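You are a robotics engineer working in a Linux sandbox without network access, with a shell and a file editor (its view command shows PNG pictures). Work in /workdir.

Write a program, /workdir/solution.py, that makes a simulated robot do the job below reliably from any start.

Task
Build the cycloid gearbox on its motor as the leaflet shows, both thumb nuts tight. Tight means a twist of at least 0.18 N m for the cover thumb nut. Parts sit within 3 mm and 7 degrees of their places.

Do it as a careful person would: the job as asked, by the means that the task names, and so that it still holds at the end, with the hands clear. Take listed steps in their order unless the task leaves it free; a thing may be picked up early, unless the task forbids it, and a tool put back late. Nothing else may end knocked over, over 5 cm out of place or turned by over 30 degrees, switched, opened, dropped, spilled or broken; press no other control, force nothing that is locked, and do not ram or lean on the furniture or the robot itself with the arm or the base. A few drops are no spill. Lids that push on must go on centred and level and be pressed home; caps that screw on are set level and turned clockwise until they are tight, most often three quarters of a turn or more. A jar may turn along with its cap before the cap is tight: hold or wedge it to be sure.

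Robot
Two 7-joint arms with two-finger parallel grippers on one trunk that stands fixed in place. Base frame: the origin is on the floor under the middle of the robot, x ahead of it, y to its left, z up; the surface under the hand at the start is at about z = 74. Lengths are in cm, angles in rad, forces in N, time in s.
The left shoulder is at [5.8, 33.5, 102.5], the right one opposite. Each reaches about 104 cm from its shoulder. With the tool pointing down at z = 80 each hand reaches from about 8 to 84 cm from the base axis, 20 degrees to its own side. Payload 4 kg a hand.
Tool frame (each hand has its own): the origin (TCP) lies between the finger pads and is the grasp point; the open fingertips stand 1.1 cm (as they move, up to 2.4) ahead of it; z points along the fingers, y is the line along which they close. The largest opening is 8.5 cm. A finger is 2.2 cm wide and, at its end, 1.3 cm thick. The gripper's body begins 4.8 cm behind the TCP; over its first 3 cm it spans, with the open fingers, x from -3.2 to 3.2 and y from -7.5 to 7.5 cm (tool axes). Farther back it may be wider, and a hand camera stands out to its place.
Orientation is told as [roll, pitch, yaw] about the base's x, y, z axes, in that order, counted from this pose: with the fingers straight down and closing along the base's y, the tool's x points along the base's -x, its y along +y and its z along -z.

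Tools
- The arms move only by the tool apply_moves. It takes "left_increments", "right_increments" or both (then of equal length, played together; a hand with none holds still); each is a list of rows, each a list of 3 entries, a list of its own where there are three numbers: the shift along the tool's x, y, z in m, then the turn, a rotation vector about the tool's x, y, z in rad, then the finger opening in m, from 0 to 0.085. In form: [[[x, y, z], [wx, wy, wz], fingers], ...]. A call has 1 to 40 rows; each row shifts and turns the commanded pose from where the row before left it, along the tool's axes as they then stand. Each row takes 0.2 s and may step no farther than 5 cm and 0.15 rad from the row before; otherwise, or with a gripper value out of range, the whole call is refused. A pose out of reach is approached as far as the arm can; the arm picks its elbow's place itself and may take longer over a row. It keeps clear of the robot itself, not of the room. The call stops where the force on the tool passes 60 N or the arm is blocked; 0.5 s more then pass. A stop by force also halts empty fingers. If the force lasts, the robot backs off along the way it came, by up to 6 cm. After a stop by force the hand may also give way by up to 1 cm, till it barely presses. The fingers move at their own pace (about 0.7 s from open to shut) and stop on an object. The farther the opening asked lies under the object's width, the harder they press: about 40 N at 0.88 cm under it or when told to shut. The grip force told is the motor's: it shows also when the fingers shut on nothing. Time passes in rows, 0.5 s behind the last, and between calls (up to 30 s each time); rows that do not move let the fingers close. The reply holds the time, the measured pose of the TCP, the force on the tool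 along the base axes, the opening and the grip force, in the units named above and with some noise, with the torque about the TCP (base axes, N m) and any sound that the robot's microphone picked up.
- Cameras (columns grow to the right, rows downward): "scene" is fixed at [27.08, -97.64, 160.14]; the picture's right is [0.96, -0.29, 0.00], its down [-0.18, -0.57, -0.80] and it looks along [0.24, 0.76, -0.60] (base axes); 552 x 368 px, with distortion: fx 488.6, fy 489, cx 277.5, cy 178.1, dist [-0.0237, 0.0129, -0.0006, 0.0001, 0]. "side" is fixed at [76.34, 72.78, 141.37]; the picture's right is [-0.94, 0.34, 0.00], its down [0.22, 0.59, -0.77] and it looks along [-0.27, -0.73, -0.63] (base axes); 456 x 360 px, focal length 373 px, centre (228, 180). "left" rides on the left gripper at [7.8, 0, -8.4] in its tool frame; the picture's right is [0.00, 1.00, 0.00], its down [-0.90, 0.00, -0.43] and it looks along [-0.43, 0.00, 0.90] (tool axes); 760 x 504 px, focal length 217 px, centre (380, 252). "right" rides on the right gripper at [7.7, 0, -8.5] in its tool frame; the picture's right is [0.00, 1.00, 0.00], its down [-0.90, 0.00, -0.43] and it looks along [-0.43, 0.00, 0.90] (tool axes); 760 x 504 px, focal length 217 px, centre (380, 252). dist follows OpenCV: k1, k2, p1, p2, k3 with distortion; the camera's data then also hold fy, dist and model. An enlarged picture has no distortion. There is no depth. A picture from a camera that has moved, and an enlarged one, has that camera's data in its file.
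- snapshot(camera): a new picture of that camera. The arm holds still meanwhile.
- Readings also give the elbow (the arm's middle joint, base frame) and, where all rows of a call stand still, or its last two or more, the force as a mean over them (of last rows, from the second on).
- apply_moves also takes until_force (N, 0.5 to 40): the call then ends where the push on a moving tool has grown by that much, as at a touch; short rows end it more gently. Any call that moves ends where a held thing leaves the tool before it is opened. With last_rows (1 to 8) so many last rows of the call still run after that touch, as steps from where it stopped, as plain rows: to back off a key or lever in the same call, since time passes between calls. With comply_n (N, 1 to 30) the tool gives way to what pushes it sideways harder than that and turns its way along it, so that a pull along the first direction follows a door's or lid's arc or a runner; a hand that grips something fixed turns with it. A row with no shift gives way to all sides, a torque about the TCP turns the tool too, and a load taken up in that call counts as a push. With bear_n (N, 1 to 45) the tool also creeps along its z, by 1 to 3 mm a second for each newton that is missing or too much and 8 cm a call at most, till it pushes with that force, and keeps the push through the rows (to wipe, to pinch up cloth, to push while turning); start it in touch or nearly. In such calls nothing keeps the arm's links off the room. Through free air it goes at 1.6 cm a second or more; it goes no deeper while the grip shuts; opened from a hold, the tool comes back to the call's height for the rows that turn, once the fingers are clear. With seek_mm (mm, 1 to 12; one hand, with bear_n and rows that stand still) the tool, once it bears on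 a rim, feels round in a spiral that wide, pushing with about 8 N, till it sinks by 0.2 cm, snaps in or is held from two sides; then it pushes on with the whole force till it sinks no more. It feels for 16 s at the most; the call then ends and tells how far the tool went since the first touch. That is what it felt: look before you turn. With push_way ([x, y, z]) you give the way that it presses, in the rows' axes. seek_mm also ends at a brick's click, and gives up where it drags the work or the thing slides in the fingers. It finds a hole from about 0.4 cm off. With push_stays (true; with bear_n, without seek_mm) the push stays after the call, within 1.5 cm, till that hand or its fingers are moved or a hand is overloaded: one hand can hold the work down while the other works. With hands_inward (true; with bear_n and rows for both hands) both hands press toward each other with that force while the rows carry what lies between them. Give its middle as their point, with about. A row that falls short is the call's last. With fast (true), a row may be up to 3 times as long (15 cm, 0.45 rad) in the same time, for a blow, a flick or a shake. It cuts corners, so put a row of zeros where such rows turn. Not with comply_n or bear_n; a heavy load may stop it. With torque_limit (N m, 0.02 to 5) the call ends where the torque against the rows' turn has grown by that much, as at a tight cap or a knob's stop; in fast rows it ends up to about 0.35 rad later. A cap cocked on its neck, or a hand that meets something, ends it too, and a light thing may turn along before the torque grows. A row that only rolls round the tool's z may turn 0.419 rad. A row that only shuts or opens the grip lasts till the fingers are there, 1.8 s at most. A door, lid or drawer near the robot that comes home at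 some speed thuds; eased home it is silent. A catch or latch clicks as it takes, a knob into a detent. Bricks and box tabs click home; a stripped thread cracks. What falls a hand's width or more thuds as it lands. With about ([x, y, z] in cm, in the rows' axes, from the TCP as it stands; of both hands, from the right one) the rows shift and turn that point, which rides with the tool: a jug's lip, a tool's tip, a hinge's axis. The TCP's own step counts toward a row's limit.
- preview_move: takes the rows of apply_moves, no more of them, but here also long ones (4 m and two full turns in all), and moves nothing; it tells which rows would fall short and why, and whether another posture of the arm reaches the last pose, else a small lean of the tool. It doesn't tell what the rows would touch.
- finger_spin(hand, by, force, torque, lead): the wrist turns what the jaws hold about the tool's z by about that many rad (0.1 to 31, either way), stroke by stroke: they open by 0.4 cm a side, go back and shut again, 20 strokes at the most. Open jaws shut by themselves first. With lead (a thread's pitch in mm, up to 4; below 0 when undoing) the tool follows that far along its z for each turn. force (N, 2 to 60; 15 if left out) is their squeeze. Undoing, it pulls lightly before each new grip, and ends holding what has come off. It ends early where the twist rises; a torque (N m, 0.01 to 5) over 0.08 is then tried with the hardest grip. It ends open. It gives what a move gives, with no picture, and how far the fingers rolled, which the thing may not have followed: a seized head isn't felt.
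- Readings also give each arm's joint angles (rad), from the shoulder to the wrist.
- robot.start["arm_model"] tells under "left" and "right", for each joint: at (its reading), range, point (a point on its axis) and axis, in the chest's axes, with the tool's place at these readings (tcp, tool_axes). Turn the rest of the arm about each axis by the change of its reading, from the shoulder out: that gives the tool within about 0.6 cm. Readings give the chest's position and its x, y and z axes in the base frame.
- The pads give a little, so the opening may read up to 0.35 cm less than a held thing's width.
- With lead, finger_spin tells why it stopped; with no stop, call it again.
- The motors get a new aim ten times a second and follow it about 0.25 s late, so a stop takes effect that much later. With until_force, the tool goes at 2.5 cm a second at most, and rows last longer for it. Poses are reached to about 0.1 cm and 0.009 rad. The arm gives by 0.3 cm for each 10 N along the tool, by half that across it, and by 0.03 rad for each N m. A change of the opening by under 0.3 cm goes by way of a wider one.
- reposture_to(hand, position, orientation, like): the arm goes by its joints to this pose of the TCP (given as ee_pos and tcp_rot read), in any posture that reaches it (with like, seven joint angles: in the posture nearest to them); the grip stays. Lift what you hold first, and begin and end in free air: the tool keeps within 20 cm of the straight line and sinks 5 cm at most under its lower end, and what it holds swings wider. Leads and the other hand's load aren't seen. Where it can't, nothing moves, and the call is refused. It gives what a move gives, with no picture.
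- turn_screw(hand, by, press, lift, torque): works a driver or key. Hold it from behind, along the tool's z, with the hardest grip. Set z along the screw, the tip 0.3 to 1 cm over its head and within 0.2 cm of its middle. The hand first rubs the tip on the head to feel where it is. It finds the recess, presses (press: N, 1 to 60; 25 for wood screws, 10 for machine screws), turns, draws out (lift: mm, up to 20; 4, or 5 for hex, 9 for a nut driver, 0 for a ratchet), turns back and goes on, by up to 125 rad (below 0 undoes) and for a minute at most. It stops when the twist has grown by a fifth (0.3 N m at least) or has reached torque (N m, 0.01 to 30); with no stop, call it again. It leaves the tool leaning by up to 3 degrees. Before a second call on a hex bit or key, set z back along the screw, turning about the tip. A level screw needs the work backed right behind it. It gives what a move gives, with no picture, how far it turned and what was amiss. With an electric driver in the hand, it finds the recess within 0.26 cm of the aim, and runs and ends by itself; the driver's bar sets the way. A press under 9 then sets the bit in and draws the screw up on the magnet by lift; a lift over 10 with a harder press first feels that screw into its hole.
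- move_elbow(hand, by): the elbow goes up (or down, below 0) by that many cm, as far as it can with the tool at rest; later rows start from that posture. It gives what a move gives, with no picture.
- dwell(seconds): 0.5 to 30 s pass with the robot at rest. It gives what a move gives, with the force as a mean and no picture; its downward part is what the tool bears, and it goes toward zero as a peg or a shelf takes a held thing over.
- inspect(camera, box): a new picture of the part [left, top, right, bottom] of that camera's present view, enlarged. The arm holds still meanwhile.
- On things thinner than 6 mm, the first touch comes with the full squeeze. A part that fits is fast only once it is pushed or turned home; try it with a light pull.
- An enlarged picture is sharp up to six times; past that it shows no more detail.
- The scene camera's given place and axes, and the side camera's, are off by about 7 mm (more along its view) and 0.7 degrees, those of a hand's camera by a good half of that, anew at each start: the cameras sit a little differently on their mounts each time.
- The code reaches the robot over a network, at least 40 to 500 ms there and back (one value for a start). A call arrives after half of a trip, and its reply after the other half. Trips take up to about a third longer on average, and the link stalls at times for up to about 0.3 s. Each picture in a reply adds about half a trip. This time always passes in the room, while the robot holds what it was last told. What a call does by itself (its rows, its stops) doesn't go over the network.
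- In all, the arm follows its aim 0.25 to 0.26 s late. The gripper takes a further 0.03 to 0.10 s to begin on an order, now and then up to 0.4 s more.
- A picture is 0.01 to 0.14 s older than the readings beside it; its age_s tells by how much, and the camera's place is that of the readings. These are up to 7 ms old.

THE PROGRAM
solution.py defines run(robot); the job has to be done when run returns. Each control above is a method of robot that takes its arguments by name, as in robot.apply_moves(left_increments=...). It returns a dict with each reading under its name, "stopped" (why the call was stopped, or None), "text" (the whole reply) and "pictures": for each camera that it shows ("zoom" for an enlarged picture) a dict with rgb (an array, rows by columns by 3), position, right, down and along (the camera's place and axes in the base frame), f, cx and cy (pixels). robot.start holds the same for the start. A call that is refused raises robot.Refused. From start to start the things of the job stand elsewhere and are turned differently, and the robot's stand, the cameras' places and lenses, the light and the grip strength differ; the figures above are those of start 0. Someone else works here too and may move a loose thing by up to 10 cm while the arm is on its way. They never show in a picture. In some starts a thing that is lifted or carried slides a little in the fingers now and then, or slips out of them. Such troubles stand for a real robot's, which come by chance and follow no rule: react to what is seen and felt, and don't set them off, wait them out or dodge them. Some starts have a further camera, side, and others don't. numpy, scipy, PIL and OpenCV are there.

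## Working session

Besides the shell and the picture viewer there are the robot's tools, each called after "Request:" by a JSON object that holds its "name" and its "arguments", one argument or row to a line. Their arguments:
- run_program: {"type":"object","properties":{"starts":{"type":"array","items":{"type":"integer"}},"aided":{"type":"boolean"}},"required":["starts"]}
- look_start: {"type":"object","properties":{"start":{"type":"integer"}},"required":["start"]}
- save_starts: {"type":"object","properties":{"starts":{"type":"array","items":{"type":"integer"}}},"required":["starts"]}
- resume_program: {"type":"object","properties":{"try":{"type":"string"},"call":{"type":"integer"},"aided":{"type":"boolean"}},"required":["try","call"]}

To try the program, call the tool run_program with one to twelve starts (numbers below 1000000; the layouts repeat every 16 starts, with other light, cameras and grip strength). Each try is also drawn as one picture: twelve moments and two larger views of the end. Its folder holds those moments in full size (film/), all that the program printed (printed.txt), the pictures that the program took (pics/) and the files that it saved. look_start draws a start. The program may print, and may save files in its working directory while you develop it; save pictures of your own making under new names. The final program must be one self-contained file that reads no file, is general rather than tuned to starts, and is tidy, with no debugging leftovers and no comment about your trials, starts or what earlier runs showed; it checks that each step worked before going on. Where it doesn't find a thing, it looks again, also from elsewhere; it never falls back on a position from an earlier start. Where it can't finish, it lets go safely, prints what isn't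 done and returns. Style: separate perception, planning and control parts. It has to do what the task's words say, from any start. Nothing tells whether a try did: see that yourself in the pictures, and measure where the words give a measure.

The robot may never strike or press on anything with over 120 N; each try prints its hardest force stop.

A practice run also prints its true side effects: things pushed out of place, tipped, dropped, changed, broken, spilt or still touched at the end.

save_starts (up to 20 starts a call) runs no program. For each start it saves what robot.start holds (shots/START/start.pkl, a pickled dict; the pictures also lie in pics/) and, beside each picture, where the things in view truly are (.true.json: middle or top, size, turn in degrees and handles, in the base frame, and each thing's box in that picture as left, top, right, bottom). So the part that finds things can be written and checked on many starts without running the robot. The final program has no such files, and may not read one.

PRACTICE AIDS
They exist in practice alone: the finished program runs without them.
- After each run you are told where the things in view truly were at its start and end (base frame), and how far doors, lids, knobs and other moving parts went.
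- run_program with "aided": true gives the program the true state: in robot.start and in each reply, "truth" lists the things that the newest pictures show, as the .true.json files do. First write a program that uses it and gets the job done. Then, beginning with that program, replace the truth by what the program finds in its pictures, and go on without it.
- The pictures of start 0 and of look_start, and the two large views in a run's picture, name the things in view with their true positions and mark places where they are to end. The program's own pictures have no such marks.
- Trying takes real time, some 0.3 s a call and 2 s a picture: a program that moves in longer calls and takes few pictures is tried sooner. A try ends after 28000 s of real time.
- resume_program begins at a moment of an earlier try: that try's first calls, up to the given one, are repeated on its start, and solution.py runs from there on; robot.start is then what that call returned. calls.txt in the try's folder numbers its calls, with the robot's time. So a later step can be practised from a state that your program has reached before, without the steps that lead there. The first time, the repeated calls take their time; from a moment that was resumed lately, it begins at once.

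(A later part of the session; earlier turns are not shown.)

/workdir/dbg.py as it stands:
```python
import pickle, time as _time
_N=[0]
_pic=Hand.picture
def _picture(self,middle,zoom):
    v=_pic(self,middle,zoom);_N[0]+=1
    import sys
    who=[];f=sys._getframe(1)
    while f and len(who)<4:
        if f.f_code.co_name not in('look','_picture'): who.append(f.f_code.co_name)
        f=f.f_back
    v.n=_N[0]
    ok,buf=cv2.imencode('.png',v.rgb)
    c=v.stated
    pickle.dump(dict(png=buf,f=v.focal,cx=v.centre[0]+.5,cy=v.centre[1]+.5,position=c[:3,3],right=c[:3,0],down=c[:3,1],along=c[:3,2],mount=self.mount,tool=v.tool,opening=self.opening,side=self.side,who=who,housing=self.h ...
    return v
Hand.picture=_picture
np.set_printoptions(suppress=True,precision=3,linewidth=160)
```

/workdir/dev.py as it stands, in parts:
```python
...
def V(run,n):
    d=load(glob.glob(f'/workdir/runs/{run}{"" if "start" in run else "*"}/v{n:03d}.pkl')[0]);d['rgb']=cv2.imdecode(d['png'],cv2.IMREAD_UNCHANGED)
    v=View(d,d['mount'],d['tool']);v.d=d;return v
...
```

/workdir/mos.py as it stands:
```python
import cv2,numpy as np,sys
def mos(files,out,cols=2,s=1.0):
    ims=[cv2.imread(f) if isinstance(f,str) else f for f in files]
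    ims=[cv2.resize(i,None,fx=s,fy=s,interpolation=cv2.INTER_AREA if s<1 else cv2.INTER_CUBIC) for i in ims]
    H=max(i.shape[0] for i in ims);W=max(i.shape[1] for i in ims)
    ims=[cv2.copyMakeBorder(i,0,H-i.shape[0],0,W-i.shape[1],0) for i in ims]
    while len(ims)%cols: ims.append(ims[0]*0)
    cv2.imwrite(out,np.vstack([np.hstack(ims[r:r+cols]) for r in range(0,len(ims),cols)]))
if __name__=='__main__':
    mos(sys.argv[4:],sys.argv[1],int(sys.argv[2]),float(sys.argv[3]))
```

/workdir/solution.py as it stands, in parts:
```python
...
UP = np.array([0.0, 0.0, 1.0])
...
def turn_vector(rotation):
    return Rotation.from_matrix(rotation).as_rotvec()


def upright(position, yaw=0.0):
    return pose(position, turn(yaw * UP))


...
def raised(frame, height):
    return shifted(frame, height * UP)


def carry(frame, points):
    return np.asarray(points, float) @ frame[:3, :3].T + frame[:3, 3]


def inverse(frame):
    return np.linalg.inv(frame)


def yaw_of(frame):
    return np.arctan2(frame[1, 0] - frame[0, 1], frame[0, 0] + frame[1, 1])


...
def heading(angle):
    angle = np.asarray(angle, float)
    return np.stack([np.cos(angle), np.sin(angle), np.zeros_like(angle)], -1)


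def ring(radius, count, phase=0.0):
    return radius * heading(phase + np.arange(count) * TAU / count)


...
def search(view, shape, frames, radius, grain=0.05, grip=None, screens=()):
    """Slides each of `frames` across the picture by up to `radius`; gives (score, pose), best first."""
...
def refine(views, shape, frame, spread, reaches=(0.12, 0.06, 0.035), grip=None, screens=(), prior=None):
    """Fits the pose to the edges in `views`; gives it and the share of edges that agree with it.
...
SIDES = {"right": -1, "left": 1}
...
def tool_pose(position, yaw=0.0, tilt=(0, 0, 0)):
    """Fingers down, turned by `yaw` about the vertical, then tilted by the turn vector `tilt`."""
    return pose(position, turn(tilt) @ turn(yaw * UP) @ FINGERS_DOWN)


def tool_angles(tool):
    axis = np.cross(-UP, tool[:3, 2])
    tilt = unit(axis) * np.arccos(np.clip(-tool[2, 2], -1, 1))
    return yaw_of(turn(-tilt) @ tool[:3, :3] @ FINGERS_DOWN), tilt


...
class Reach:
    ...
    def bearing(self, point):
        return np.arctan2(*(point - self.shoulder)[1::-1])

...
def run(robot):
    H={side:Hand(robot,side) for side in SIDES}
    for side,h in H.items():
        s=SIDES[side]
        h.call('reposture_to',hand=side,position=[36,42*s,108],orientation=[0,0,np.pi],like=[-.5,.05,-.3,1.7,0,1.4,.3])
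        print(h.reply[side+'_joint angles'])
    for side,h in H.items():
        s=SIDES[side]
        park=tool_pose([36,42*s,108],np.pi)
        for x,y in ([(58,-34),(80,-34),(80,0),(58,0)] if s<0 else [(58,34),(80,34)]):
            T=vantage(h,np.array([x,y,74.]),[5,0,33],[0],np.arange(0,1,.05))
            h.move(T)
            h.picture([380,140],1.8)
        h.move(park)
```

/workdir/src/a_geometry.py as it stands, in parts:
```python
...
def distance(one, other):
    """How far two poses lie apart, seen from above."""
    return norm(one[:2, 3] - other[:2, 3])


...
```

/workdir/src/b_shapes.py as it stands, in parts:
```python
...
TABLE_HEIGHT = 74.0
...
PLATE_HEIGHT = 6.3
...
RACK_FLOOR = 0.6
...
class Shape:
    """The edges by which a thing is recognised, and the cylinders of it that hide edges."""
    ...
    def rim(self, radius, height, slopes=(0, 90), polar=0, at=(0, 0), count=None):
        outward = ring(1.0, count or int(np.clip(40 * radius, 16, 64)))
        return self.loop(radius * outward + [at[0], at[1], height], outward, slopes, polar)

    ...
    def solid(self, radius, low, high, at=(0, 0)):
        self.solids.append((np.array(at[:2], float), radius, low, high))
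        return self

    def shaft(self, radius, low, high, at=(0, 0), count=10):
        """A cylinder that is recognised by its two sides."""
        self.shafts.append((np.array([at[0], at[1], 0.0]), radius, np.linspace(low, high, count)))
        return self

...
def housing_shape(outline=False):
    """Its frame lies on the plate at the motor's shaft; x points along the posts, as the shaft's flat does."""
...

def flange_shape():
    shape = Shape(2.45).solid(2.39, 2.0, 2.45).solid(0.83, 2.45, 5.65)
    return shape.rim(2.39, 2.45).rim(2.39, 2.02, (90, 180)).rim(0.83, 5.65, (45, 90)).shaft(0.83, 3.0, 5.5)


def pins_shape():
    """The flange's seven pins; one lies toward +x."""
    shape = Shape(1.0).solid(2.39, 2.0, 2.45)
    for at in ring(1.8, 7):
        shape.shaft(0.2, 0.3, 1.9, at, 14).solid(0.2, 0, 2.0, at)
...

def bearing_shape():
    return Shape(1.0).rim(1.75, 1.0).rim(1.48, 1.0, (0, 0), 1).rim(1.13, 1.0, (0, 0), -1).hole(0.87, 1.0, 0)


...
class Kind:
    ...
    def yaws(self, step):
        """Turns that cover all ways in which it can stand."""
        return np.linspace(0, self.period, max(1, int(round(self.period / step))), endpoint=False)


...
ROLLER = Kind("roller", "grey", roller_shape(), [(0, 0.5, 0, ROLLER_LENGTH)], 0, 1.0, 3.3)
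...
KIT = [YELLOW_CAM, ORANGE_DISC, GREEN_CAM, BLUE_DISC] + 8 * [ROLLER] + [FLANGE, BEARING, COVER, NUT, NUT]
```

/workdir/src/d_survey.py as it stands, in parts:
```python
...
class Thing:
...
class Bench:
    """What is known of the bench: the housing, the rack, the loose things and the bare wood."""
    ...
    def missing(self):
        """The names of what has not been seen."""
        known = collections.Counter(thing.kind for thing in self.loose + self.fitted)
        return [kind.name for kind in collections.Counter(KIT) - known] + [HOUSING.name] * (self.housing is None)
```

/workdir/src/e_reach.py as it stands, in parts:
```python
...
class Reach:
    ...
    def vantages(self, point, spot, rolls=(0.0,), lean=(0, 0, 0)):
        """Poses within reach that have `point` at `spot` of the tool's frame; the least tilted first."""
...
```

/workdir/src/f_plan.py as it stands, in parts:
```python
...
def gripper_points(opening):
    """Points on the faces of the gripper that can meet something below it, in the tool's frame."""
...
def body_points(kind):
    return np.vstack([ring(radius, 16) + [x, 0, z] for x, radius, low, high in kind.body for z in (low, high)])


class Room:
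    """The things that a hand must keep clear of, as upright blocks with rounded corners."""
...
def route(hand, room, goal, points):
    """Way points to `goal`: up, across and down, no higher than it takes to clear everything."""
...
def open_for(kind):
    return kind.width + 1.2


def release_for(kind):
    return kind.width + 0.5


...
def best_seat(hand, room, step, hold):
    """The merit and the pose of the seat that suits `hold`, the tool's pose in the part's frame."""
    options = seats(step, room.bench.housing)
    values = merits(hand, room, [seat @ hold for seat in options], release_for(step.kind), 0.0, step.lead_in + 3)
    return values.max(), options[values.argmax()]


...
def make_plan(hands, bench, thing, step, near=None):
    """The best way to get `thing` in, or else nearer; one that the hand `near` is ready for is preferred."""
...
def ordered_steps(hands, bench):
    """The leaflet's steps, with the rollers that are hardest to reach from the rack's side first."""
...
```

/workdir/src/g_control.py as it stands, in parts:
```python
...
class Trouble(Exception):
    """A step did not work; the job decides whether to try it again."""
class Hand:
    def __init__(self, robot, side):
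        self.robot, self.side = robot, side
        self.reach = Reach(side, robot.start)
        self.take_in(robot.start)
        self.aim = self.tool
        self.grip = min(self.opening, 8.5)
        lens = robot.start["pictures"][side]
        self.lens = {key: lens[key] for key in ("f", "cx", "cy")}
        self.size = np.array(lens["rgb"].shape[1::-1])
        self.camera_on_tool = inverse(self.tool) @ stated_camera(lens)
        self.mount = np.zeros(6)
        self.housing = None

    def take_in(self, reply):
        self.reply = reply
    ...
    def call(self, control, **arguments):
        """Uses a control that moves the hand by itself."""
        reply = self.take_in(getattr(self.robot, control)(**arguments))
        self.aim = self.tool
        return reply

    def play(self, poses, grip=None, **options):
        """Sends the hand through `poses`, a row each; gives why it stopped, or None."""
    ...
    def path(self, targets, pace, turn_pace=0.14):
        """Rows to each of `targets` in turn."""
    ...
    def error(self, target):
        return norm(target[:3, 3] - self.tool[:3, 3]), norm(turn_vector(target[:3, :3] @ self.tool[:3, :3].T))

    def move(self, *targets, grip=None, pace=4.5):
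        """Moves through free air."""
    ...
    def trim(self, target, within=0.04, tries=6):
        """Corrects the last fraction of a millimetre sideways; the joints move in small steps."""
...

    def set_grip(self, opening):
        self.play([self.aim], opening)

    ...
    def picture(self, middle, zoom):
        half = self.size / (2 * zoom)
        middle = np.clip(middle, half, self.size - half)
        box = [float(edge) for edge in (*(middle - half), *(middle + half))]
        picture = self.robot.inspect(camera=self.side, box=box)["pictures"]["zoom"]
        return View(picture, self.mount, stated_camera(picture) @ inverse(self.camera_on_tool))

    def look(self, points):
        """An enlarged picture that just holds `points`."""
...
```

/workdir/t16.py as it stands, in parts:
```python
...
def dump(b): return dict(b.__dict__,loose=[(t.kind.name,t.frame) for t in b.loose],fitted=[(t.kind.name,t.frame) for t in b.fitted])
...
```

```bash
cd /workdir && python3 - <<'E'
s=open('src/b_shapes.py').read()
a=s.index('def flange_shape');b=s.index('def bearing_shape')
s=s[:a]+'''def flange_shape():
    """One of the seven pins lies toward +x."""
    shape = Shape(2.45).solid(2.39, 2.0, 2.45).solid(0.83, 2.45, 5.65)
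    for at in ring(1.8, 7):
        shape.shaft(0.2, 0.3, 1.9, at, 10).solid(0.2, 0, 2.0, at)
    return shape.rim(2.39, 2.45).rim(2.39, 2.02, (90, 180)).rim(0.83, 5.65, (45, 90)).shaft(0.83, 3.0, 5.5)


'''+s[b:]
open('src/b_shapes.py','w').write(s)
s=open('src/g_control.py').read()
s=s.replace('''        self.housing = None
''','''        self.housing = None
        self.held = self.hold = None
''')
s=s.replace('''    def set_grip(self, opening):''','''    def lower(self, target, force, pace=0.5):
        """Moves gently until it is there or touches something; tells whether it touched."""
        return self.play(self.path([target], pace), until_force=force) is not None

    def press(self, force, seconds=0.6, **options):
        """Pushes straight down with `force`."""
        down = (-self.aim[2, :3]).tolist()
        return self.play([self.aim] * round(seconds / 0.2), bear_n=force, push_way=down, **options)

    def points(self, opening):
        """The gripper and what it holds, in the tool's frame."""
        load = [carry(inverse(self.hold), body_points(self.held.kind))] if self.held else []
        return np.vstack([gripper_points(round(opening, 1)), gripper_points(round(self.opening, 1))] + load)

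    def set_grip(self, opening):''')
open('src/g_control.py','w').write(s)
E
cat > src/h_job.py <<'E'
# ======================================================================================
# The job
# ======================================================================================

ELBOW_UP = [-0.5, 0.05, -0.3, 1.7, 0.0, 1.4, 0.3]
SURVEY = {"right": [(58, -34), (80, -34), (80, 0), (58, 0)], "left": [(58, 34), (80, 34)]}
CALIBRATION = [(0.0, 0.0, (3, 0, 18)), (1.2, 0.35, (0, 5, 12)), (2.3, 0.0, (0, 0, 10)), (1.8, -0.3, (8, -6, 15)),
               (0.0, 0.0, (0, 0, 10)), (-1.2, -0.35, (0, -5, 12)), (-1.8, 0.3, (8, 6, 19)), (-2.3, 0.0, (0, 0, 10))]
HOVER = 4.0


def rest_pose(hand):
    return tool_pose((36, 42 * hand.reach.sign, TABLE_HEIGHT + 34), np.pi)


class Job:
    def __init__(self, robot):
        self.hands = [Hand(robot, side) for side in SIDES]
        self.bench = Bench()
        self.active = None

    def go(self, hand, goal, grip=None):
        """Takes a hand to `goal` over everything on the bench, once the other hand is out of the way."""
        if self.active not in (hand, None):
            self.go(self.active, rest_pose(self.active))
        self.active = hand
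        self.adopt(hand)
        points = hand.points(hand.opening if grip is None else grip)
        way = route(hand, Room(self.bench, hand.held), goal, points)
        if way is None:
            raise Trouble(f"no free way for the {hand.side} hand")
        hand.move(*way, grip=grip)

    def adopt(self, hand):
        """Each arm has the housing a little elsewhere in its own readings."""
        if hand.housing is not None:
            self.bench.housing, self.bench.table = hand.housing, hand.housing[2, 3] - PLATE_HEIGHT

    def wide_view(self, hand, place):
        point = np.array([*place[:2], self.bench.table])
        tool = next(hand.reach.vantages(point, (5, 0, 33)), None)
        if tool is None:
            raise Trouble("no view of that place")
        self.go(hand, tool, 8.5)
        return hand.picture((380, 140), 1.8)

    def survey(self):
        return self.bench.take_in([self.wide_view(hand, place) for hand in self.hands for place in SURVEY[hand.side]])

    def begin(self):
        for hand in self.hands:
            hand.call("reposture_to", hand=hand.side, position=rest_pose(hand)[:3, 3].tolist(),
                      orientation=[0.0, 0.0, np.pi], like=ELBOW_UP)
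        self.survey()
        log('missing', self.bench.missing(), self.bench.housing[:3, 3])  # DBG
        if self.bench.housing[1, 0] > 0:
            self.bench.housing = self.bench.housing @ upright((0, 0, 0), np.pi)

    def calibrate(self, hand):
        """Finds how the hand's camera sits on its mount, and the housing as this arm reads it."""
        middle, views = self.bench.housing[:3, 3], []
        for roll, lean, spot in CALIBRATION:
            sideways = lean * heading(hand.reach.bearing(middle))
            tool = next(hand.reach.vantages(middle, spot, (roll,), sideways), None)
            if tool is not None:
                self.go(hand, tool, 8.5)
                views.append(hand.look(middle + ring(5.0, 12)))
        mount, housing, miss = calibrate(views, housing_shape(), self.bench.housing)
        log('calib', hand.side, len(views), mount, housing[:3, 3], yaw_of(housing), miss)  # DBG
        if miss > 1.5:
            raise Trouble(f"the {hand.side} camera could not be calibrated")
        hand.mount, hand.housing = mount, housing
        self.adopt(hand)

    def examine(self, hand, thing):
        """Measures a standing thing from close by."""
        kind, place = thing.kind, thing.frame[:3, 3].copy()
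        place[2] = self.bench.table + (RACK_FLOOR if kind is ROLLER else 0)
        view = hand.look(place + np.vstack([ring(kind.radius + 1.3, 12) + z * UP for z in (0, kind.height)]))
        frames = [upright(place, yaw) for yaw in kind.yaws(0.1 / kind.radius)]
        score, frame = search(view, kind.shape, frames, 1.5, grip=hand.opening)[0]
        frame, agreement = refine([view], kind.shape, frame, (0.3, 0.3, 0, 0, 0, 0.1 * bool(kind.period)),
                                  grip=hand.opening)
        log('examine', view.n, kind.name, f'{score:.2f} {agreement:.2f}', frame[:3, 3], np.degrees(yaw_of(frame)).round(1))  # DBG
        if score < 0.45:
            raise Trouble(f"the {kind.name} is not where it was")
        thing.frame = frame

    def take(self, thing, step):
        """Picks a thing up; gives the plan that it followed."""
        kind, near = thing.kind, None
        for _ in range(5):
            plan = make_plan(self.hands, self.bench, thing, step, near)
            if plan is None:
                raise Trouble(f"no way to take the {kind.name}")
            hand, hover = plan.hand, raised(plan.grasp, HOVER)
            log('plan', hand.side, plan.grasp[:3, 3], tool_angles(plan.grasp), None if plan.spot is None else plan.spot[:2, 3])  # DBG
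            if hand.housing is None:
                self.calibrate(hand)
                continue
            shift, angle = hand.error(hover)
            if near is hand and shift < 1.5 and angle < 0.3:
                break
            self.go(hand, hover, open_for(kind))
            self.examine(hand, thing)
            near = hand
        else:
            raise Trouble(f"the {kind.name} keeps changing its place")
        hand.move(hover, pace=1.0)
        if hand.lower(plan.grasp, 6):
            raise Trouble(f"the fingers met something at the {kind.name}")
        hand.trim(plan.grasp)
        hand.set_grip(max(0, kind.width - 1.3))
        log('grip', hand.opening, hand.reply[hand.side + '_grip_force'], hand.force, hand.tool[:3, 3] - plan.grasp[:3, 3])  # DBG
        hand.held, hand.hold = thing, inverse(thing.frame) @ hand.tool
        self.check_hold(hand)
        hand.move(hover, pace=1.5)
        return plan

    def check_hold(self, hand):
        """Measures how the part sits in the fingers."""
        kind, frame = hand.held.kind, hand.tool @ inverse(hand.hold)
        view = hand.look(carry(frame, np.vstack([ring(kind.radius + 0.6, 12) + z * UP for z in (0, kind.height)])))
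        frames = [frame @ upright((0, 0, 0), yaw) for yaw in np.arange(-2, 3) * 0.04 * bool(kind.period)]
        score, found = search(view, kind.shape, frames, 0.6, grip=hand.opening)[0]
        spin = 0.1 * bool(kind.period)
        found, agreement = refine([view], kind.shape, found, (0.3, 0.3, 0, 0, 0, spin), grip=hand.opening)
        free, agreement2 = refine([view], kind.shape, found, (0.3, 0.3, 0.3, .1, .1, spin), grip=hand.opening)  # DBG
        d = lambda f: np.r_[hand.tool[:3, :3].T @ (f[:3, 3] - frame[:3, 3]), hand.tool[:3, :3].T @ turn_vector(f[:3, :3] @ frame[:3, :3].T)]  # DBG
        log('hold', view.n, f'{score:.2f} {agreement:.2f}', d(found), f'{agreement2:.2f}', d(free), hand.opening)  # DBG
        hand.hold = inverse(found) @ hand.tool

    def let_go(self, hand, opening):
        hand.set_grip(opening)
        hand.held = hand.hold = None

    def set_down(self, hand, spot):
        thing = hand.held
        self.go(hand, raised(spot @ hand.hold, 2.0))
        touched = hand.lower(raised(spot @ hand.hold, -0.3), 2, 0.3)
        thing.frame = hand.tool @ inverse(hand.hold)
        log('down', touched, thing.frame[:3, 3] - spot[:3, 3], hand.force)  # DBG
        self.let_go(hand, open_for(thing.kind))
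        hand.move(raised(hand.aim, HOVER), pace=1.5)

    def put_in(self, hand, step):
        thing = hand.held
        _, seat = best_seat(hand, Room(self.bench, thing), step, hand.hold)
        self.go(hand, raised(seat, step.lead_in + 2.0) @ hand.hold)
        self.check_hold(hand)
        above = raised(seat, step.lead_in + 0.3) @ hand.hold
        hand.move(above, pace=1.0)
        hand.trim(above)
        state = lambda: ((inverse(seat) @ hand.tool @ inverse(hand.hold))[:3, 3], hand.force, hand.reply['stopped'])  # DBG
        log('above', *state())  # DBG
        hand.lower(raised(seat, -0.3) @ hand.hold, 6, 0.4)
        log('lower', *state())  # DBG
        hand.press(10)
        log('press', *state())  # DBG
        if (hand.tool @ inverse(hand.hold))[2, 3] - seat[2, 3] > 0.25:
            hand.press(12, seek_mm=3)
            log('seek', *state(), hand.reply['text'][-300:])  # DBG
        hand.look(carry(seat, ring(thing.kind.radius + 1, 12)))  # DBG
        self.let_go(hand, release_for(thing.kind))
        self.bench.loose.remove(thing)
        self.bench.fitted.append(Thing(thing.kind, inverse(self.bench.housing) @ seat))
        hand.move(raised(hand.aim, HOVER), pace=1.5)
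        hand.look(carry(seat, ring(thing.kind.radius + 2, 12)))  # DBG

    def do(self, step):
        while True:
            thing = min((thing for thing in self.bench.loose if thing.kind is step.kind),
                        key=lambda thing: distance(thing.frame, self.bench.housing @ step.seat))
            plan = self.take(thing, step)
            if plan.spot is None:
                return self.put_in(plan.hand, step)
            self.set_down(plan.hand, plan.spot)


E
cat >> dbg.py <<'E'
_C=[0]
_LOG=open('log.txt','w')
def log(*a):
    print(f'[{_C[0]}]',*a,file=_LOG,flush=True)
class Counted:
    def __init__(s,r): s._r=r;s.start=r.start;s.Refused=r.Refused
    def __getattr__(s,n):
        f=getattr(s._r,n)
        def g(**k):
            _C[0]+=1;r=f(**k)
            if n not in('inspect',):
                open('replies.txt','a').write(f"[{_C[0]}] {n} {({a:(b if 'incr' not in a else len(b)) for a,b in k.items()})}\n{r['text']}\n")
            return r
        return g
def save(job,i):
    b=job.bench
    d=dict(bench=dict(b.__dict__,loose=[(t.kind.name,t.frame) for t in b.loose],fitted=[(t.kind.name,t.frame) for t in b.fitted]),i=i,calls=_C[0],n=_N[0],active=job.active and job.active.side,
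        hands={h.side:{k:getattr(h,k) for k in('mount','housing','aim','grip','camera_on_tool','lens','size')} for h in job.hands},start=job.start0)
    pickle.dump(d,open(f'ck{i:02d}.pkl','wb'));log('== checkpoint',i,'call',_C[0])
def restore(robot,f):
    d=pickle.load(open(f,'rb'));now=robot.start;robot.start=d['start'];job=Job(robot);job.start0=d['start'];b=job.bench
    b.__dict__.update(d['bench']);K={k.name:k for k in KIT}
    b.loose=[Thing(K[n],f) for n,f in d['bench']['loose']];b.fitted=[Thing(K[n],f) for n,f in d['bench']['fitted']]
    _C[0]=d['calls'];_N[0]=d['n']
    now=robot.dwell(seconds=.5)
    for h in job.hands:
        h.__dict__.update(d['hands'][h.side]);h.take_in(now)
        if h.side==d['active']: job.active=h
    return job,d['i']
E
cat > probe.py <<'E'
def run(robot):
    robot=Counted(robot)
    if RESUME: job,i=restore(robot,RESUME)
    else:
        job=Job(robot);job.start0=robot.start;job.begin();i=0
    steps=ordered_steps(job.hands,job.bench)
    for k in range(i,UPTO):
        if k>i or not RESUME: save(job,k)
        job.do(steps[k])
    save(job,UPTO)
E
cat > mk.sh <<'E'
#!/bin/bash
# mk.sh UPTO [checkpoint]
( cat src/[a-h]_*.py dbg.py; echo "UPTO=$1"; echo "RESUME='$2'"; cat probe.py ) > solution.py
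E
chmod +x mk.sh; ./mk.sh 2
```

```text
(no output)
```

Request:
{"name": "run_program", "arguments": {
  "starts": [0]
}}

```text
start 0: the program ran to its end; ended at 249 s after 127 calls; force stops 0; side effects: none; picture: runs/012_start0/film.png
truly, at the start (base frame, cm): yellow cam middle [71.2, -3.4, 74.6], turned -17.0 degrees; orange lobed disc middle [55.8, 7.6, 74.5], turned -151.0 degrees; green cam middle [44.6, -10.2, 74.6], turned -2.0 degrees; blue lobed disc middle [49.3, 23.2, 74.5], turned -172.0 degrees; ring roller middle [46.0, -24.9, 76.9], turned -71.0 degrees; ring roller middle [47.3, -28.9, 76.9], turned -71.0 degrees; ring roller middle [48.6, -32.9, 76.9], turned -71.0 degrees; ring roller middle [50.0, -36.9, 76.9], turned -71.0 degrees; ring roller middle [50.7, -23.3, 76.9], turned -71.0 degrees; ring roller middle [52.0, -27.3, 76.9], turned -71.0 degrees; ring roller middle [53.4, -31.3, 76.9], turned -71.0 degrees; ring roller middle [54.7, -35.3, 76.9], turned -71.0 degrees; output flange middle [59.8, 38.6, 76.9], turned 89.0 degrees; ball bearing middle [64.2, -19.1, 74.5], turned -109.0 degrees; gearbox cover middle [76.2, -24.8, 74.9], turned 56.0 degrees; cover thumb nut middle [55.9, 21.9, 74.7], turned 172.0 degrees
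truly, at the end (base frame, cm): yellow cam middle [58.4, -6.2, 80.8], turned -90.0 degrees; orange lobed disc middle [58.5, -6.2, 80.9], turned -142.0 degrees; green cam middle [44.6, -10.2, 74.6], turned -2.0 degrees; blue lobed disc middle [49.3, 23.2, 74.5], turned -172.0 degrees; ring roller middle [46.0, -24.9, 76.9], turned -71.0 degrees; ring roller middle [47.3, -28.9, 76.9], turned -71.0 degrees; ring roller middle [48.6, -32.9, 76.9], turned -71.0 degrees; ring roller middle [50.0, -36.9, 76.9], turned -71.0 degrees; ring roller middle [50.7, -23.3, 76.9], turned -71.0 degrees; ring roller middle [52.0, -27.3, 76.9], turned -71.0 degrees; ring roller middle [53.4, -31.3, 76.9], turned -71.0 degrees; ring roller middle [54.7, -35.3, 76.9], turned -71.0 degrees; output flange middle [59.8, 38.6, 76.9], turned 89.0 degrees; ball bearing middle [64.2, -19.1, 74.5], turned -109.0 degrees; gearbox cover middle [76.2, -24.8, 74.9], turned 56.0 degrees; cover thumb nut middle [55.9, 21.9, 74.7], turned 172.0 degrees
```

```bash
cd /workdir && sed 's/np.float64//g; s/array//g' runs/012_start0/log.txt | cut -c1-330; tail -n 22 runs/012_start0/replies.txt | cut -c1-200 | head -30
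```

```text
[21] missing [] [58.685 -5.926 80.3  ]
[21] == checkpoint 0 call 21
[21] plan right [71.66  -3.342 76.821] ((-2.617993877991494), ([ 0.05 , -0.087,  0.   ])) [66.  9.]
[40] calib right 8 [-0.163  0.09   0.733 -0.001 -0.001 -0.002] [58.255 -5.961 80.156] -1.5684627402245865 0.5053846296900175
[40] plan right [71.66  -3.342 76.821] ((-2.617993877991494), ([ 0.05 , -0.087,  0.   ])) [66.  9.]
[42] examine 15 yellow cam 0.75 0.68 [70.981 -3.399 73.856] -17.5
[42] plan right [70.919 -3.435 76.677] ((-2.617993877991494), ([ 0.05 , -0.087,  0.   ])) [66.  9.]
[48] grip 2.2 39.9 [-0.2 -0.4 -0.2] [-0.039  0.065 -0.057]
[49] hold 16 0.74 0.68 [ 0.008 -0.126  0.    -0.    -0.     0.003] 0.81 [ 0.253 -0.096 -0.25  -0.039  0.049 -0.03 ] 2.2
[52] down True [-0.025  0.014  0.02 ] [ 0.3 -0.6  0.3]
[54] plan left [65.975  9.014 76.6  ] ((-2.967059728390361), ([ 0., -0.,  0.])) None
[75] calib left 8 [ 0.017  0.562  0.453 -0.002 -0.011 -0.005] [58.353 -5.969 80.13 ] -1.5707425223634888 0.5355843079320375
[75] plan left [65.975  9.014 76.6  ] ((-2.967059728390361), ([ 0., -0.,  0.])) None
[77] examine 25 yellow cam 0.72 0.69 [66.01   9.095 73.83 ] 1.3
[77] plan left [66.01   9.095 76.554] ((-2.967059728390361), ([ 0., -0.,  0.])) None
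[86] grip 2.16 39.5 [ 0.7 -0.3  2. ] [ 0.08  -0.025  0.076]
[87] hold 26 0.72 0.75 [ 0.009  0.016 -0.    -0.     0.     0.016] 0.88 [ 0.151  0.024 -0.148 -0.008  0.042  0.009] 2.16
[90] hold 27 0.67 0.75 [-0.066  0.068  0.     0.    -0.    -0.008] 0.82 [ 0.118  0.076 -0.194 -0.005  0.047 -0.022] 2.16
[96] above [0.003 0.01  3.35 ] [ 0.6 -0.1  0.1] None
[97] lower [-0.078  0.03   2.77 ] [-0.7  0.9  0.9] stopped in row 4 (left hand): the force on the tool changed by as much as was asked; the commanded pose now lies on the row's line, as far along as the tool got
[98] press [-0.069  0.036  2.749] [-2.1  3.6  8.5] None
[99] seek [-0.089 -0.006 -0.083] [0.7 1.7 1.2] stopped in row 3 (left hand): it sank and bears again, or is held from two sides; the commanded pose is now the measured one 189]
the left tool went since the first touch: [-0.12, 0.08, -2.82]
chest position: [-0.0, 0.01, 102.47]
chest axes: [[1.0, 0.0, 0.0], [0.0, 1.0, -0.0001], [0.0, 0.0001, 1.0]]
stopped in row 3 (left hand): it sank and bears again, or is held from two sides; the commanded pose is now the measured one
[103] == checkpoint 1 call 103
[103] plan right [56.375  6.838 76.187] ((-1.9697287272507435), ([ 0., -0.,  0.])) None
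[108] examine 30 orange disc 0.74 0.70 [55.559  7.559 73.856] 29.4
[108] plan right [55.698  7.502 76.043] ((-1.9550039016814114), ([ 0., -0.,  0.])) None
[115] grip 5.7 39.6 [ 0.5  0.1 -0.3] [-0.018  0.028  0.017]
[116] hold 31 0.77 0.70 [-0.035 -0.078  0.     0.    -0.    -0.001] 0.75 [ 0.093 -0.079 -0.125  0.001 -0.001 -0.   ] 5.7
[119] hold 32 0.72 0.70 [-0.006  0.02  -0.     0.    -0.    -0.001] 0.77 [ 0.083  0.016 -0.074  0.003 -0.005  0.002] 5.7
[120] above [-0.014 -0.009  1.331] [ 0.4  0.5 -0.7] None
[121] lower [ 0.041 -0.022  0.851] [0.4 0.7 1.2] stopped in row 4 (right hand): the force on the tool changed by as much as was asked; the commanded pose now lies on the row's line, as far along as the tool got
[122] press [ 0.07  -0.051  0.821] [-1.3 -1.8  9.3] None
[123] seek [-0.095 -0.175 -0.062] [ 0.1  0.5 -0.1] stopped in row 3 (right hand): it sank and bears again, or is held from two sides; the commanded pose is now the measured one , -2.793]
the right tool went since the first touch: [-0.08, -0.23, -0.9]
chest position: [-0.01, 0.0, 102.47]
chest axes: [[1.0, 0.0, 0.0], [0.0, 1.0, 0.0], [0.0, 0.0, 1.0]]
stopped in row 3 (right hand): it sank and bears again, or is held from two sides; the commanded pose is now the measured one
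[127] == checkpoint 2 call 127
chest axes: [[1.0, 0.0, 0.0], [0.0, 1.0, 0.0], [0.0, 0.0, 1.0]]
[126] apply_moves {'right_increments': 3}
clock: 248.1
left_ee_pos: [35.97, 41.89, 107.95]
left_tcp_rot: [0.003, 0.0, 3.142]
left_contact_force: [0.1, 0.4, -1.3]
left_wrist_torque: [0.0, -0.02, -0.01]
left_opening: 2.69
left_grip_force: 0.0
left_joint angles: [-0.567, 0.016, -0.274, 1.737, 0.0, 1.389, 0.291]
left_elbow: [6.4, 33.71, 144.87]
right_ee_pos: [58.52, -6.39, 86.41]
right_tcp_rot: [0.004, 0.024, -1.791]
right_contact_force: [0.7, -0.2, 0.0]
right_wrist_torque: [-0.01, 0.01, 0.0]
right_opening: 6.08
right_grip_force: 0.2
right_joint angles: [0.145, 0.908, -0.665, 1.22, 0.541, 1.168, 0.536]
right_elbow: [38.47, -29.04, 129.04]
right joints allow a turn about the tool's z of: [4.538, -2.793]
chest position: [-0.01, 0.0, 102.47]
chest axes: [[1.0, 0.0, 0.0], [0.0, 1.0, 0.0], [0.0, 0.0, 1.0]]
```

```bash
cd /workdir && cat > show.py <<'E'
from dev import *
r=sys.argv[1];ns=[int(x) for x in sys.argv[2:]]
ims=[]
for n in ns:
    im=V(r,n).rgb[:,:,::-1].copy();cv2.putText(im,str(n),(5,30),0,1,(0,0,255),2);ims.append(im)
mos(ims,'v/a.png',3 if len(ims)>4 else 2,.7 if len(ims)>4 else .9)
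E
python3 show.py 012 25 26 27 28 29 31 32 33 34
```

```text
(no output)
```

View /workdir/v/a.png

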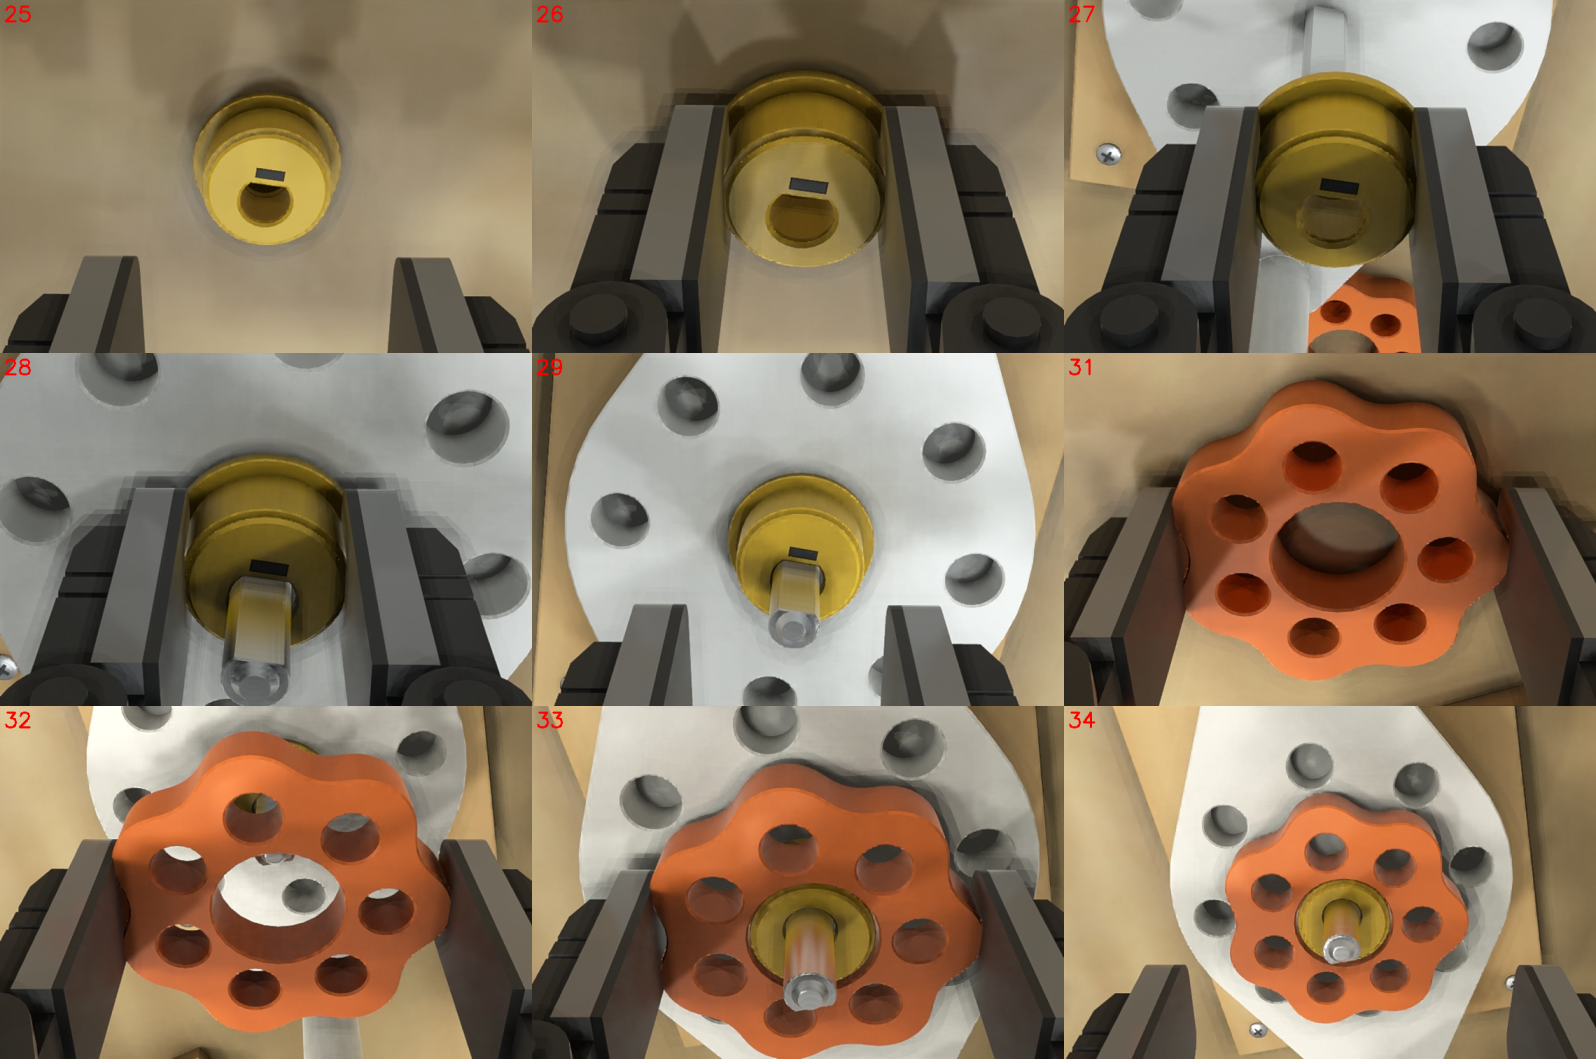

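```bash
cd /workdir && sed -i "s/log('seek', \*state(), hand.reply\['text'\]\[-300:\])/log('seek', *state(), tool_angles(hand.tool)[1], hand.reply['clock'])/; s/hand.force, hand.reply\['stopped'\])  # DBG/hand.force, (hand.reply['stopped'] or '')[29:75], hand.reply['clock'])  # DBG/" src/h_job.py && cat > lg.sh <<'E'
#!/bin/bash
sed 's/np.float64//g; s/array//g; s/  */ /g' runs/$1*/log.txt | cut -c1-260
E
chmod +x lg.sh; ./mk.sh 7 /workdir/runs/012_start0/ck02.pkl; wc -l runs/012_start0/calls.txt
```

```text
127 runs/012_start0/calls.txt
```

Request:
{"name": "resume_program", "arguments": {
  "try": "012_start0",
  "call": 127
}}

```text
start 0: the program ran to its end; ended at 445 s after 118 calls; force stops 0; side effects: none; picture: runs/013_start0/film.png
truly, at the start (base frame, cm): yellow cam middle [71.2, -3.4, 74.6], turned -17.0 degrees; orange lobed disc middle [55.8, 7.6, 74.5], turned -151.0 degrees; green cam middle [44.6, -10.2, 74.6], turned -2.0 degrees; blue lobed disc middle [49.3, 23.2, 74.5], turned -172.0 degrees; ring roller middle [46.0, -24.9, 76.9], turned -71.0 degrees; ring roller middle [47.3, -28.9, 76.9], turned -71.0 degrees; ring roller middle [48.6, -32.9, 76.9], turned -71.0 degrees; ring roller middle [50.0, -36.9, 76.9], turned -71.0 degrees; ring roller middle [50.7, -23.3, 76.9], turned -71.0 degrees; ring roller middle [52.0, -27.3, 76.9], turned -71.0 degrees; ring roller middle [53.4, -31.3, 76.9], turned -71.0 degrees; ring roller middle [54.7, -35.3, 76.9], turned -71.0 degrees; output flange middle [59.8, 38.6, 76.9], turned 89.0 degrees; ball bearing middle [64.2, -19.1, 74.5], turned -109.0 degrees; gearbox cover middle [76.2, -24.8, 74.9], turned 56.0 degrees; cover thumb nut middle [55.9, 21.9, 74.7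], turned 172.0 degrees
truly, at the end (base frame, cm): yellow cam middle [58.4, -6.2, 80.8], turned -86.0 degrees; orange lobed disc middle [58.4, -6.2, 80.9], turned -135.0 degrees; green cam middle [58.3, -5.9, 82.1], turned -72.0 degrees; blue lobed disc middle [58.2, -5.9, 82.1], turned -152.0 degrees; ring roller middle [58.4, -2.7, 81.5], turned -35.0 degrees; ring roller middle [47.3, -28.9, 76.9], turned -71.0 degrees; ring roller middle [48.6, -32.9, 76.9], turned -71.0 degrees; ring roller middle [50.0, -36.9, 76.9], turned -71.0 degrees; ring roller middle [60.8, -3.7, 81.5], turned -104.0 degrees; ring roller middle [61.3, -4.8, 82.5], turned 24.0 degrees; ring roller middle [53.3, -31.3, 76.9], turned -71.0 degrees; ring roller middle [54.7, -35.3, 76.9], turned -71.0 degrees; output flange middle [59.8, 38.6, 76.9], turned 89.0 degrees; ball bearing middle [64.2, -19.1, 74.5], turned -109.0 degrees; gearbox cover middle [76.2, -24.8, 74.9], turned 56.0 degrees; cover thumb nut middle [55.9, 21.9, 74.7], turned 172.0 degrees
```

```bash
cd /workdir && ./lg.sh 013 | grep -v plan; ls runs/013_start0/*.pkl | tr '\n' ' ' | sed 's#runs/013_start0/##g'; head -3 runs/013_start0/calls.txt; wc -l runs/013_start0/calls.txt
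```

```text
[135] examine 35 green cam 0.71 0.69 [ 44.458 -10.214 73.83 ] -3.2
[140] grip 2.21 39.8 [0.1 0.1 0.8] [-0.008 -0.006 0.076]
[141] hold 36 0.71 0.80 [-0.023 -0.007 -0. 0. -0. -0.01 ] 0.93 [ 0.091 -0.016 -0.113 0.008 0.033 -0.013] 2.21
[144] hold 37 0.59 0.72 [ 0.053 0.088 -0. -0. 0. 0.006] 0.91 [ 0.119 0.091 -0.052 0.002 0.034 -0.003] 2.21
[146] above [-0.016 0.049 2.08 ] [-0.3 0.2 -0.1] 282.5
[147] lower [-0.041 -0.026 1.5 ] [ 0. 0.7 -0.6] the force on the tool changed by as much as w 284.2
[148] press [-0.01 0.04 1.55] [-3.7 2.7 10.3] 285.6
[149] seek [-0.087 -0.018 -0.09 ] [ 0. -0.3 0.9] it sank and bears again, or is held from two 288.6 [-0.013 -0.031 0. ] 288.6
[153] == checkpoint 3 call 153
[155] examine 40 blue disc 0.81 0.66 [49.315 23.269 73.83 ] 8.3
[159] grip 5.67 39.8 [ 0.2 0.5 -0.2] [-0.009 0.031 0.002]
[160] hold 41 0.77 0.69 [ 0.008 0.092 0. 0. 0. -0.011] 0.75 [ 0.124 0.089 -0.118 0.004 -0.001 -0.009] 5.67
[163] hold 42 0.79 0.62 [ 0.07 0.004 0.001 -0. 0. 0.001] 0.77 [-0.069 -0.001 0.174 -0.001 -0.008 0.001] 5.67
[168] above [ 0.007 -0.029 1.36 ] [ 0.6 -0.2 -0.1] 316.7
[169] lower [ 0.015 -0.109 -0.08 ] [-0.8 0.5 3.2] 318.6
[170] press [ 0.018 -0.106 -0.08 ] [-2.8 2.1 10.4] 320.0
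[176] == checkpoint 4 call 176
[179] examine 45 roller 0.64 0.46 [ 50.587 -23.32 74.456] -0.0
[186] grip 1.0 39.5 [0. 0.5 0.9] [ 0.033 0.02 -0.006]
[187] hold 46 0.57 0.71 [-0.121 -0.064 -0.001 0. -0. 0. ] 0.77 [ 0.015 -0.14 -0.224 0.008 -0.015 0. ] 1.0
[190] hold 47 0.39 0.70 [-0.078 0.006 -0.001 -0. 0. -0. ] 0.83 [-0.041 0.192 -0.245 -0.055 -0.045 -0. ] 1.0
[194] above [0.001 0.036 3.53 ] [ 0.2 0.6 -1.4] 356.2
[195] lower [0.055 0.057 0.69 ] [-1.3 -0.2 0.5] ): the force on the tool changed by as much as 359.1
[196] press [0.059 0.088 0.68 ] [-2.2 -0.6 10.2] 360.5
[197] seek [ 0.008 -0.109 -0.191] [0.1 0.1 2.3] : it sank and bears again, or is held from two 366.6 [-0.015 -0.029 0. ] 366.6
[201] == checkpoint 5 call 201
[203] examine 50 roller 0.62 0.55 [ 51.745 -27.244 74.456] -0.0
[207] grip 0.98 39.3 [-0.2 0.6 0.6] [0.015 0.064 0.024]
[208] hold 51 0.58 0.80 [ 0.055 -0.029 -0. -0. -0. 0. ] 0.78 [-0.125 -0.01 0.068 -0.003 -0.029 0. ] 0.98
[211] hold 52 0.40 0.53 [-0.009 -0.001 0. 0. 0. 0. ] 0.59 [ 0.592 -0.025 0.006 0.006 0.141 -0. ] 0.98
[217] above [-0.003 0.016 3.47 ] [0.2 0.6 0. ] 397.1
[218] lower [-0.003 0.086 0.7 ] [-0.2 0.3 0. ] ): the force on the tool changed by as much as 400.0
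[219] press [0.018 0.038 0.7 ] [-3.4 -1.7 10.3] 401.4
[220] seek [0.806 0.34 0.65 ] [-0.7 -1.5 8.6] 408.4 [-0.001 -0.003 0. ] 408.4
[226] == checkpoint 6 call 226
[228] examine 55 roller 0.63 0.45 [ 45.668 -24.916 74.456] 0.0
[232] grip 0.98 39.9 [-0.2 0.9 0.2] [0.022 0.016 0.034]
[233] hold 56 0.55 0.88 [-0.008 -0.001 -0. -0. 0. -0. ] 0.82 [0.046 0.016 0.081 0.006 0.017 0. ] 0.98
[236] hold 57 0.47 0.62 [-0.035 -0.105 -0. -0. -0. 0. ] 0.67 [-0.07 0.159 -0.158 -0.051 -0.033 -0. ] 0.98
[237] above [ 0.029 -0.005 3.541] [-0.4 0. -0.1] 433.8
[238] lower [-0.047 0.074 -0.11 ] [-2.2 -0.3 2.2] 436.6
[239] press [-0.02 0.09 -0.16] [-3.4 -0.6 8.7] 438.1
[245] == checkpoint 7 call 245
ck03.pkl ck04.pkl ck05.pkl ck06.pkl ck07.pkl v035.pkl v036.pkl v037.pkl v038.pkl v039.pkl v040.pkl v041.pkl v042.pkl v043.pkl v044.pkl v045.pkl v046.pkl v047.pkl v048.pkl v049.pkl v050.pkl v051.pkl v052.pkl v053.pkl v054.pkl v055.pkl v056.pkl v057.pkl v058.pkl v059.pkl 1 7.3 s reposture_to
2 14.9 s reposture_to
3 17.3 s apply_moves
245 runs/013_start0/calls.txt
```

```bash
cd /workdir && python3 show.py 013 38 39 44 45 47 49 52 54 59; grep -A22 -E "^\[(149|220)\]" runs/013_start0/replies.txt | grep -E "^\[|right_(ee|tcp|cont|wri)|went|stopp|sound|hear"
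```

```text
[149] apply_moves {'left_increments': 3, 'bear_n': 12, 'push_way': [-0.001999998666666933, 0.004999969166737708, 0.9999855000517082], 'seek_mm': 3}
right_ee_pos: [36.0, -42.02, 107.94]
right_tcp_rot: [-0.002, 0.002, -3.142]
right_contact_force: [-0.4, -0.3, 0.0]
right_wrist_torque: [-0.02, -0.02, 0.0]
the left tool went since the first touch: [-0.12, 0.09, -1.61]
[220] apply_moves {'right_increments': 3, 'bear_n': 12, 'push_way': [0.0029999955000020243, -0.004999956666803333, 0.9999830000856664], 'seek_mm': 3}
right_ee_pos: [61.04, -5.24, 85.73]
right_tcp_rot: [0.003, 0.0, -1.964]
right_contact_force: [-0.7, -1.5, 8.6]
right_wrist_torque: [-0.07, -0.04, 0.02]
the right tool went since the first touch: [-0.42, 0.72, -0.04]
```

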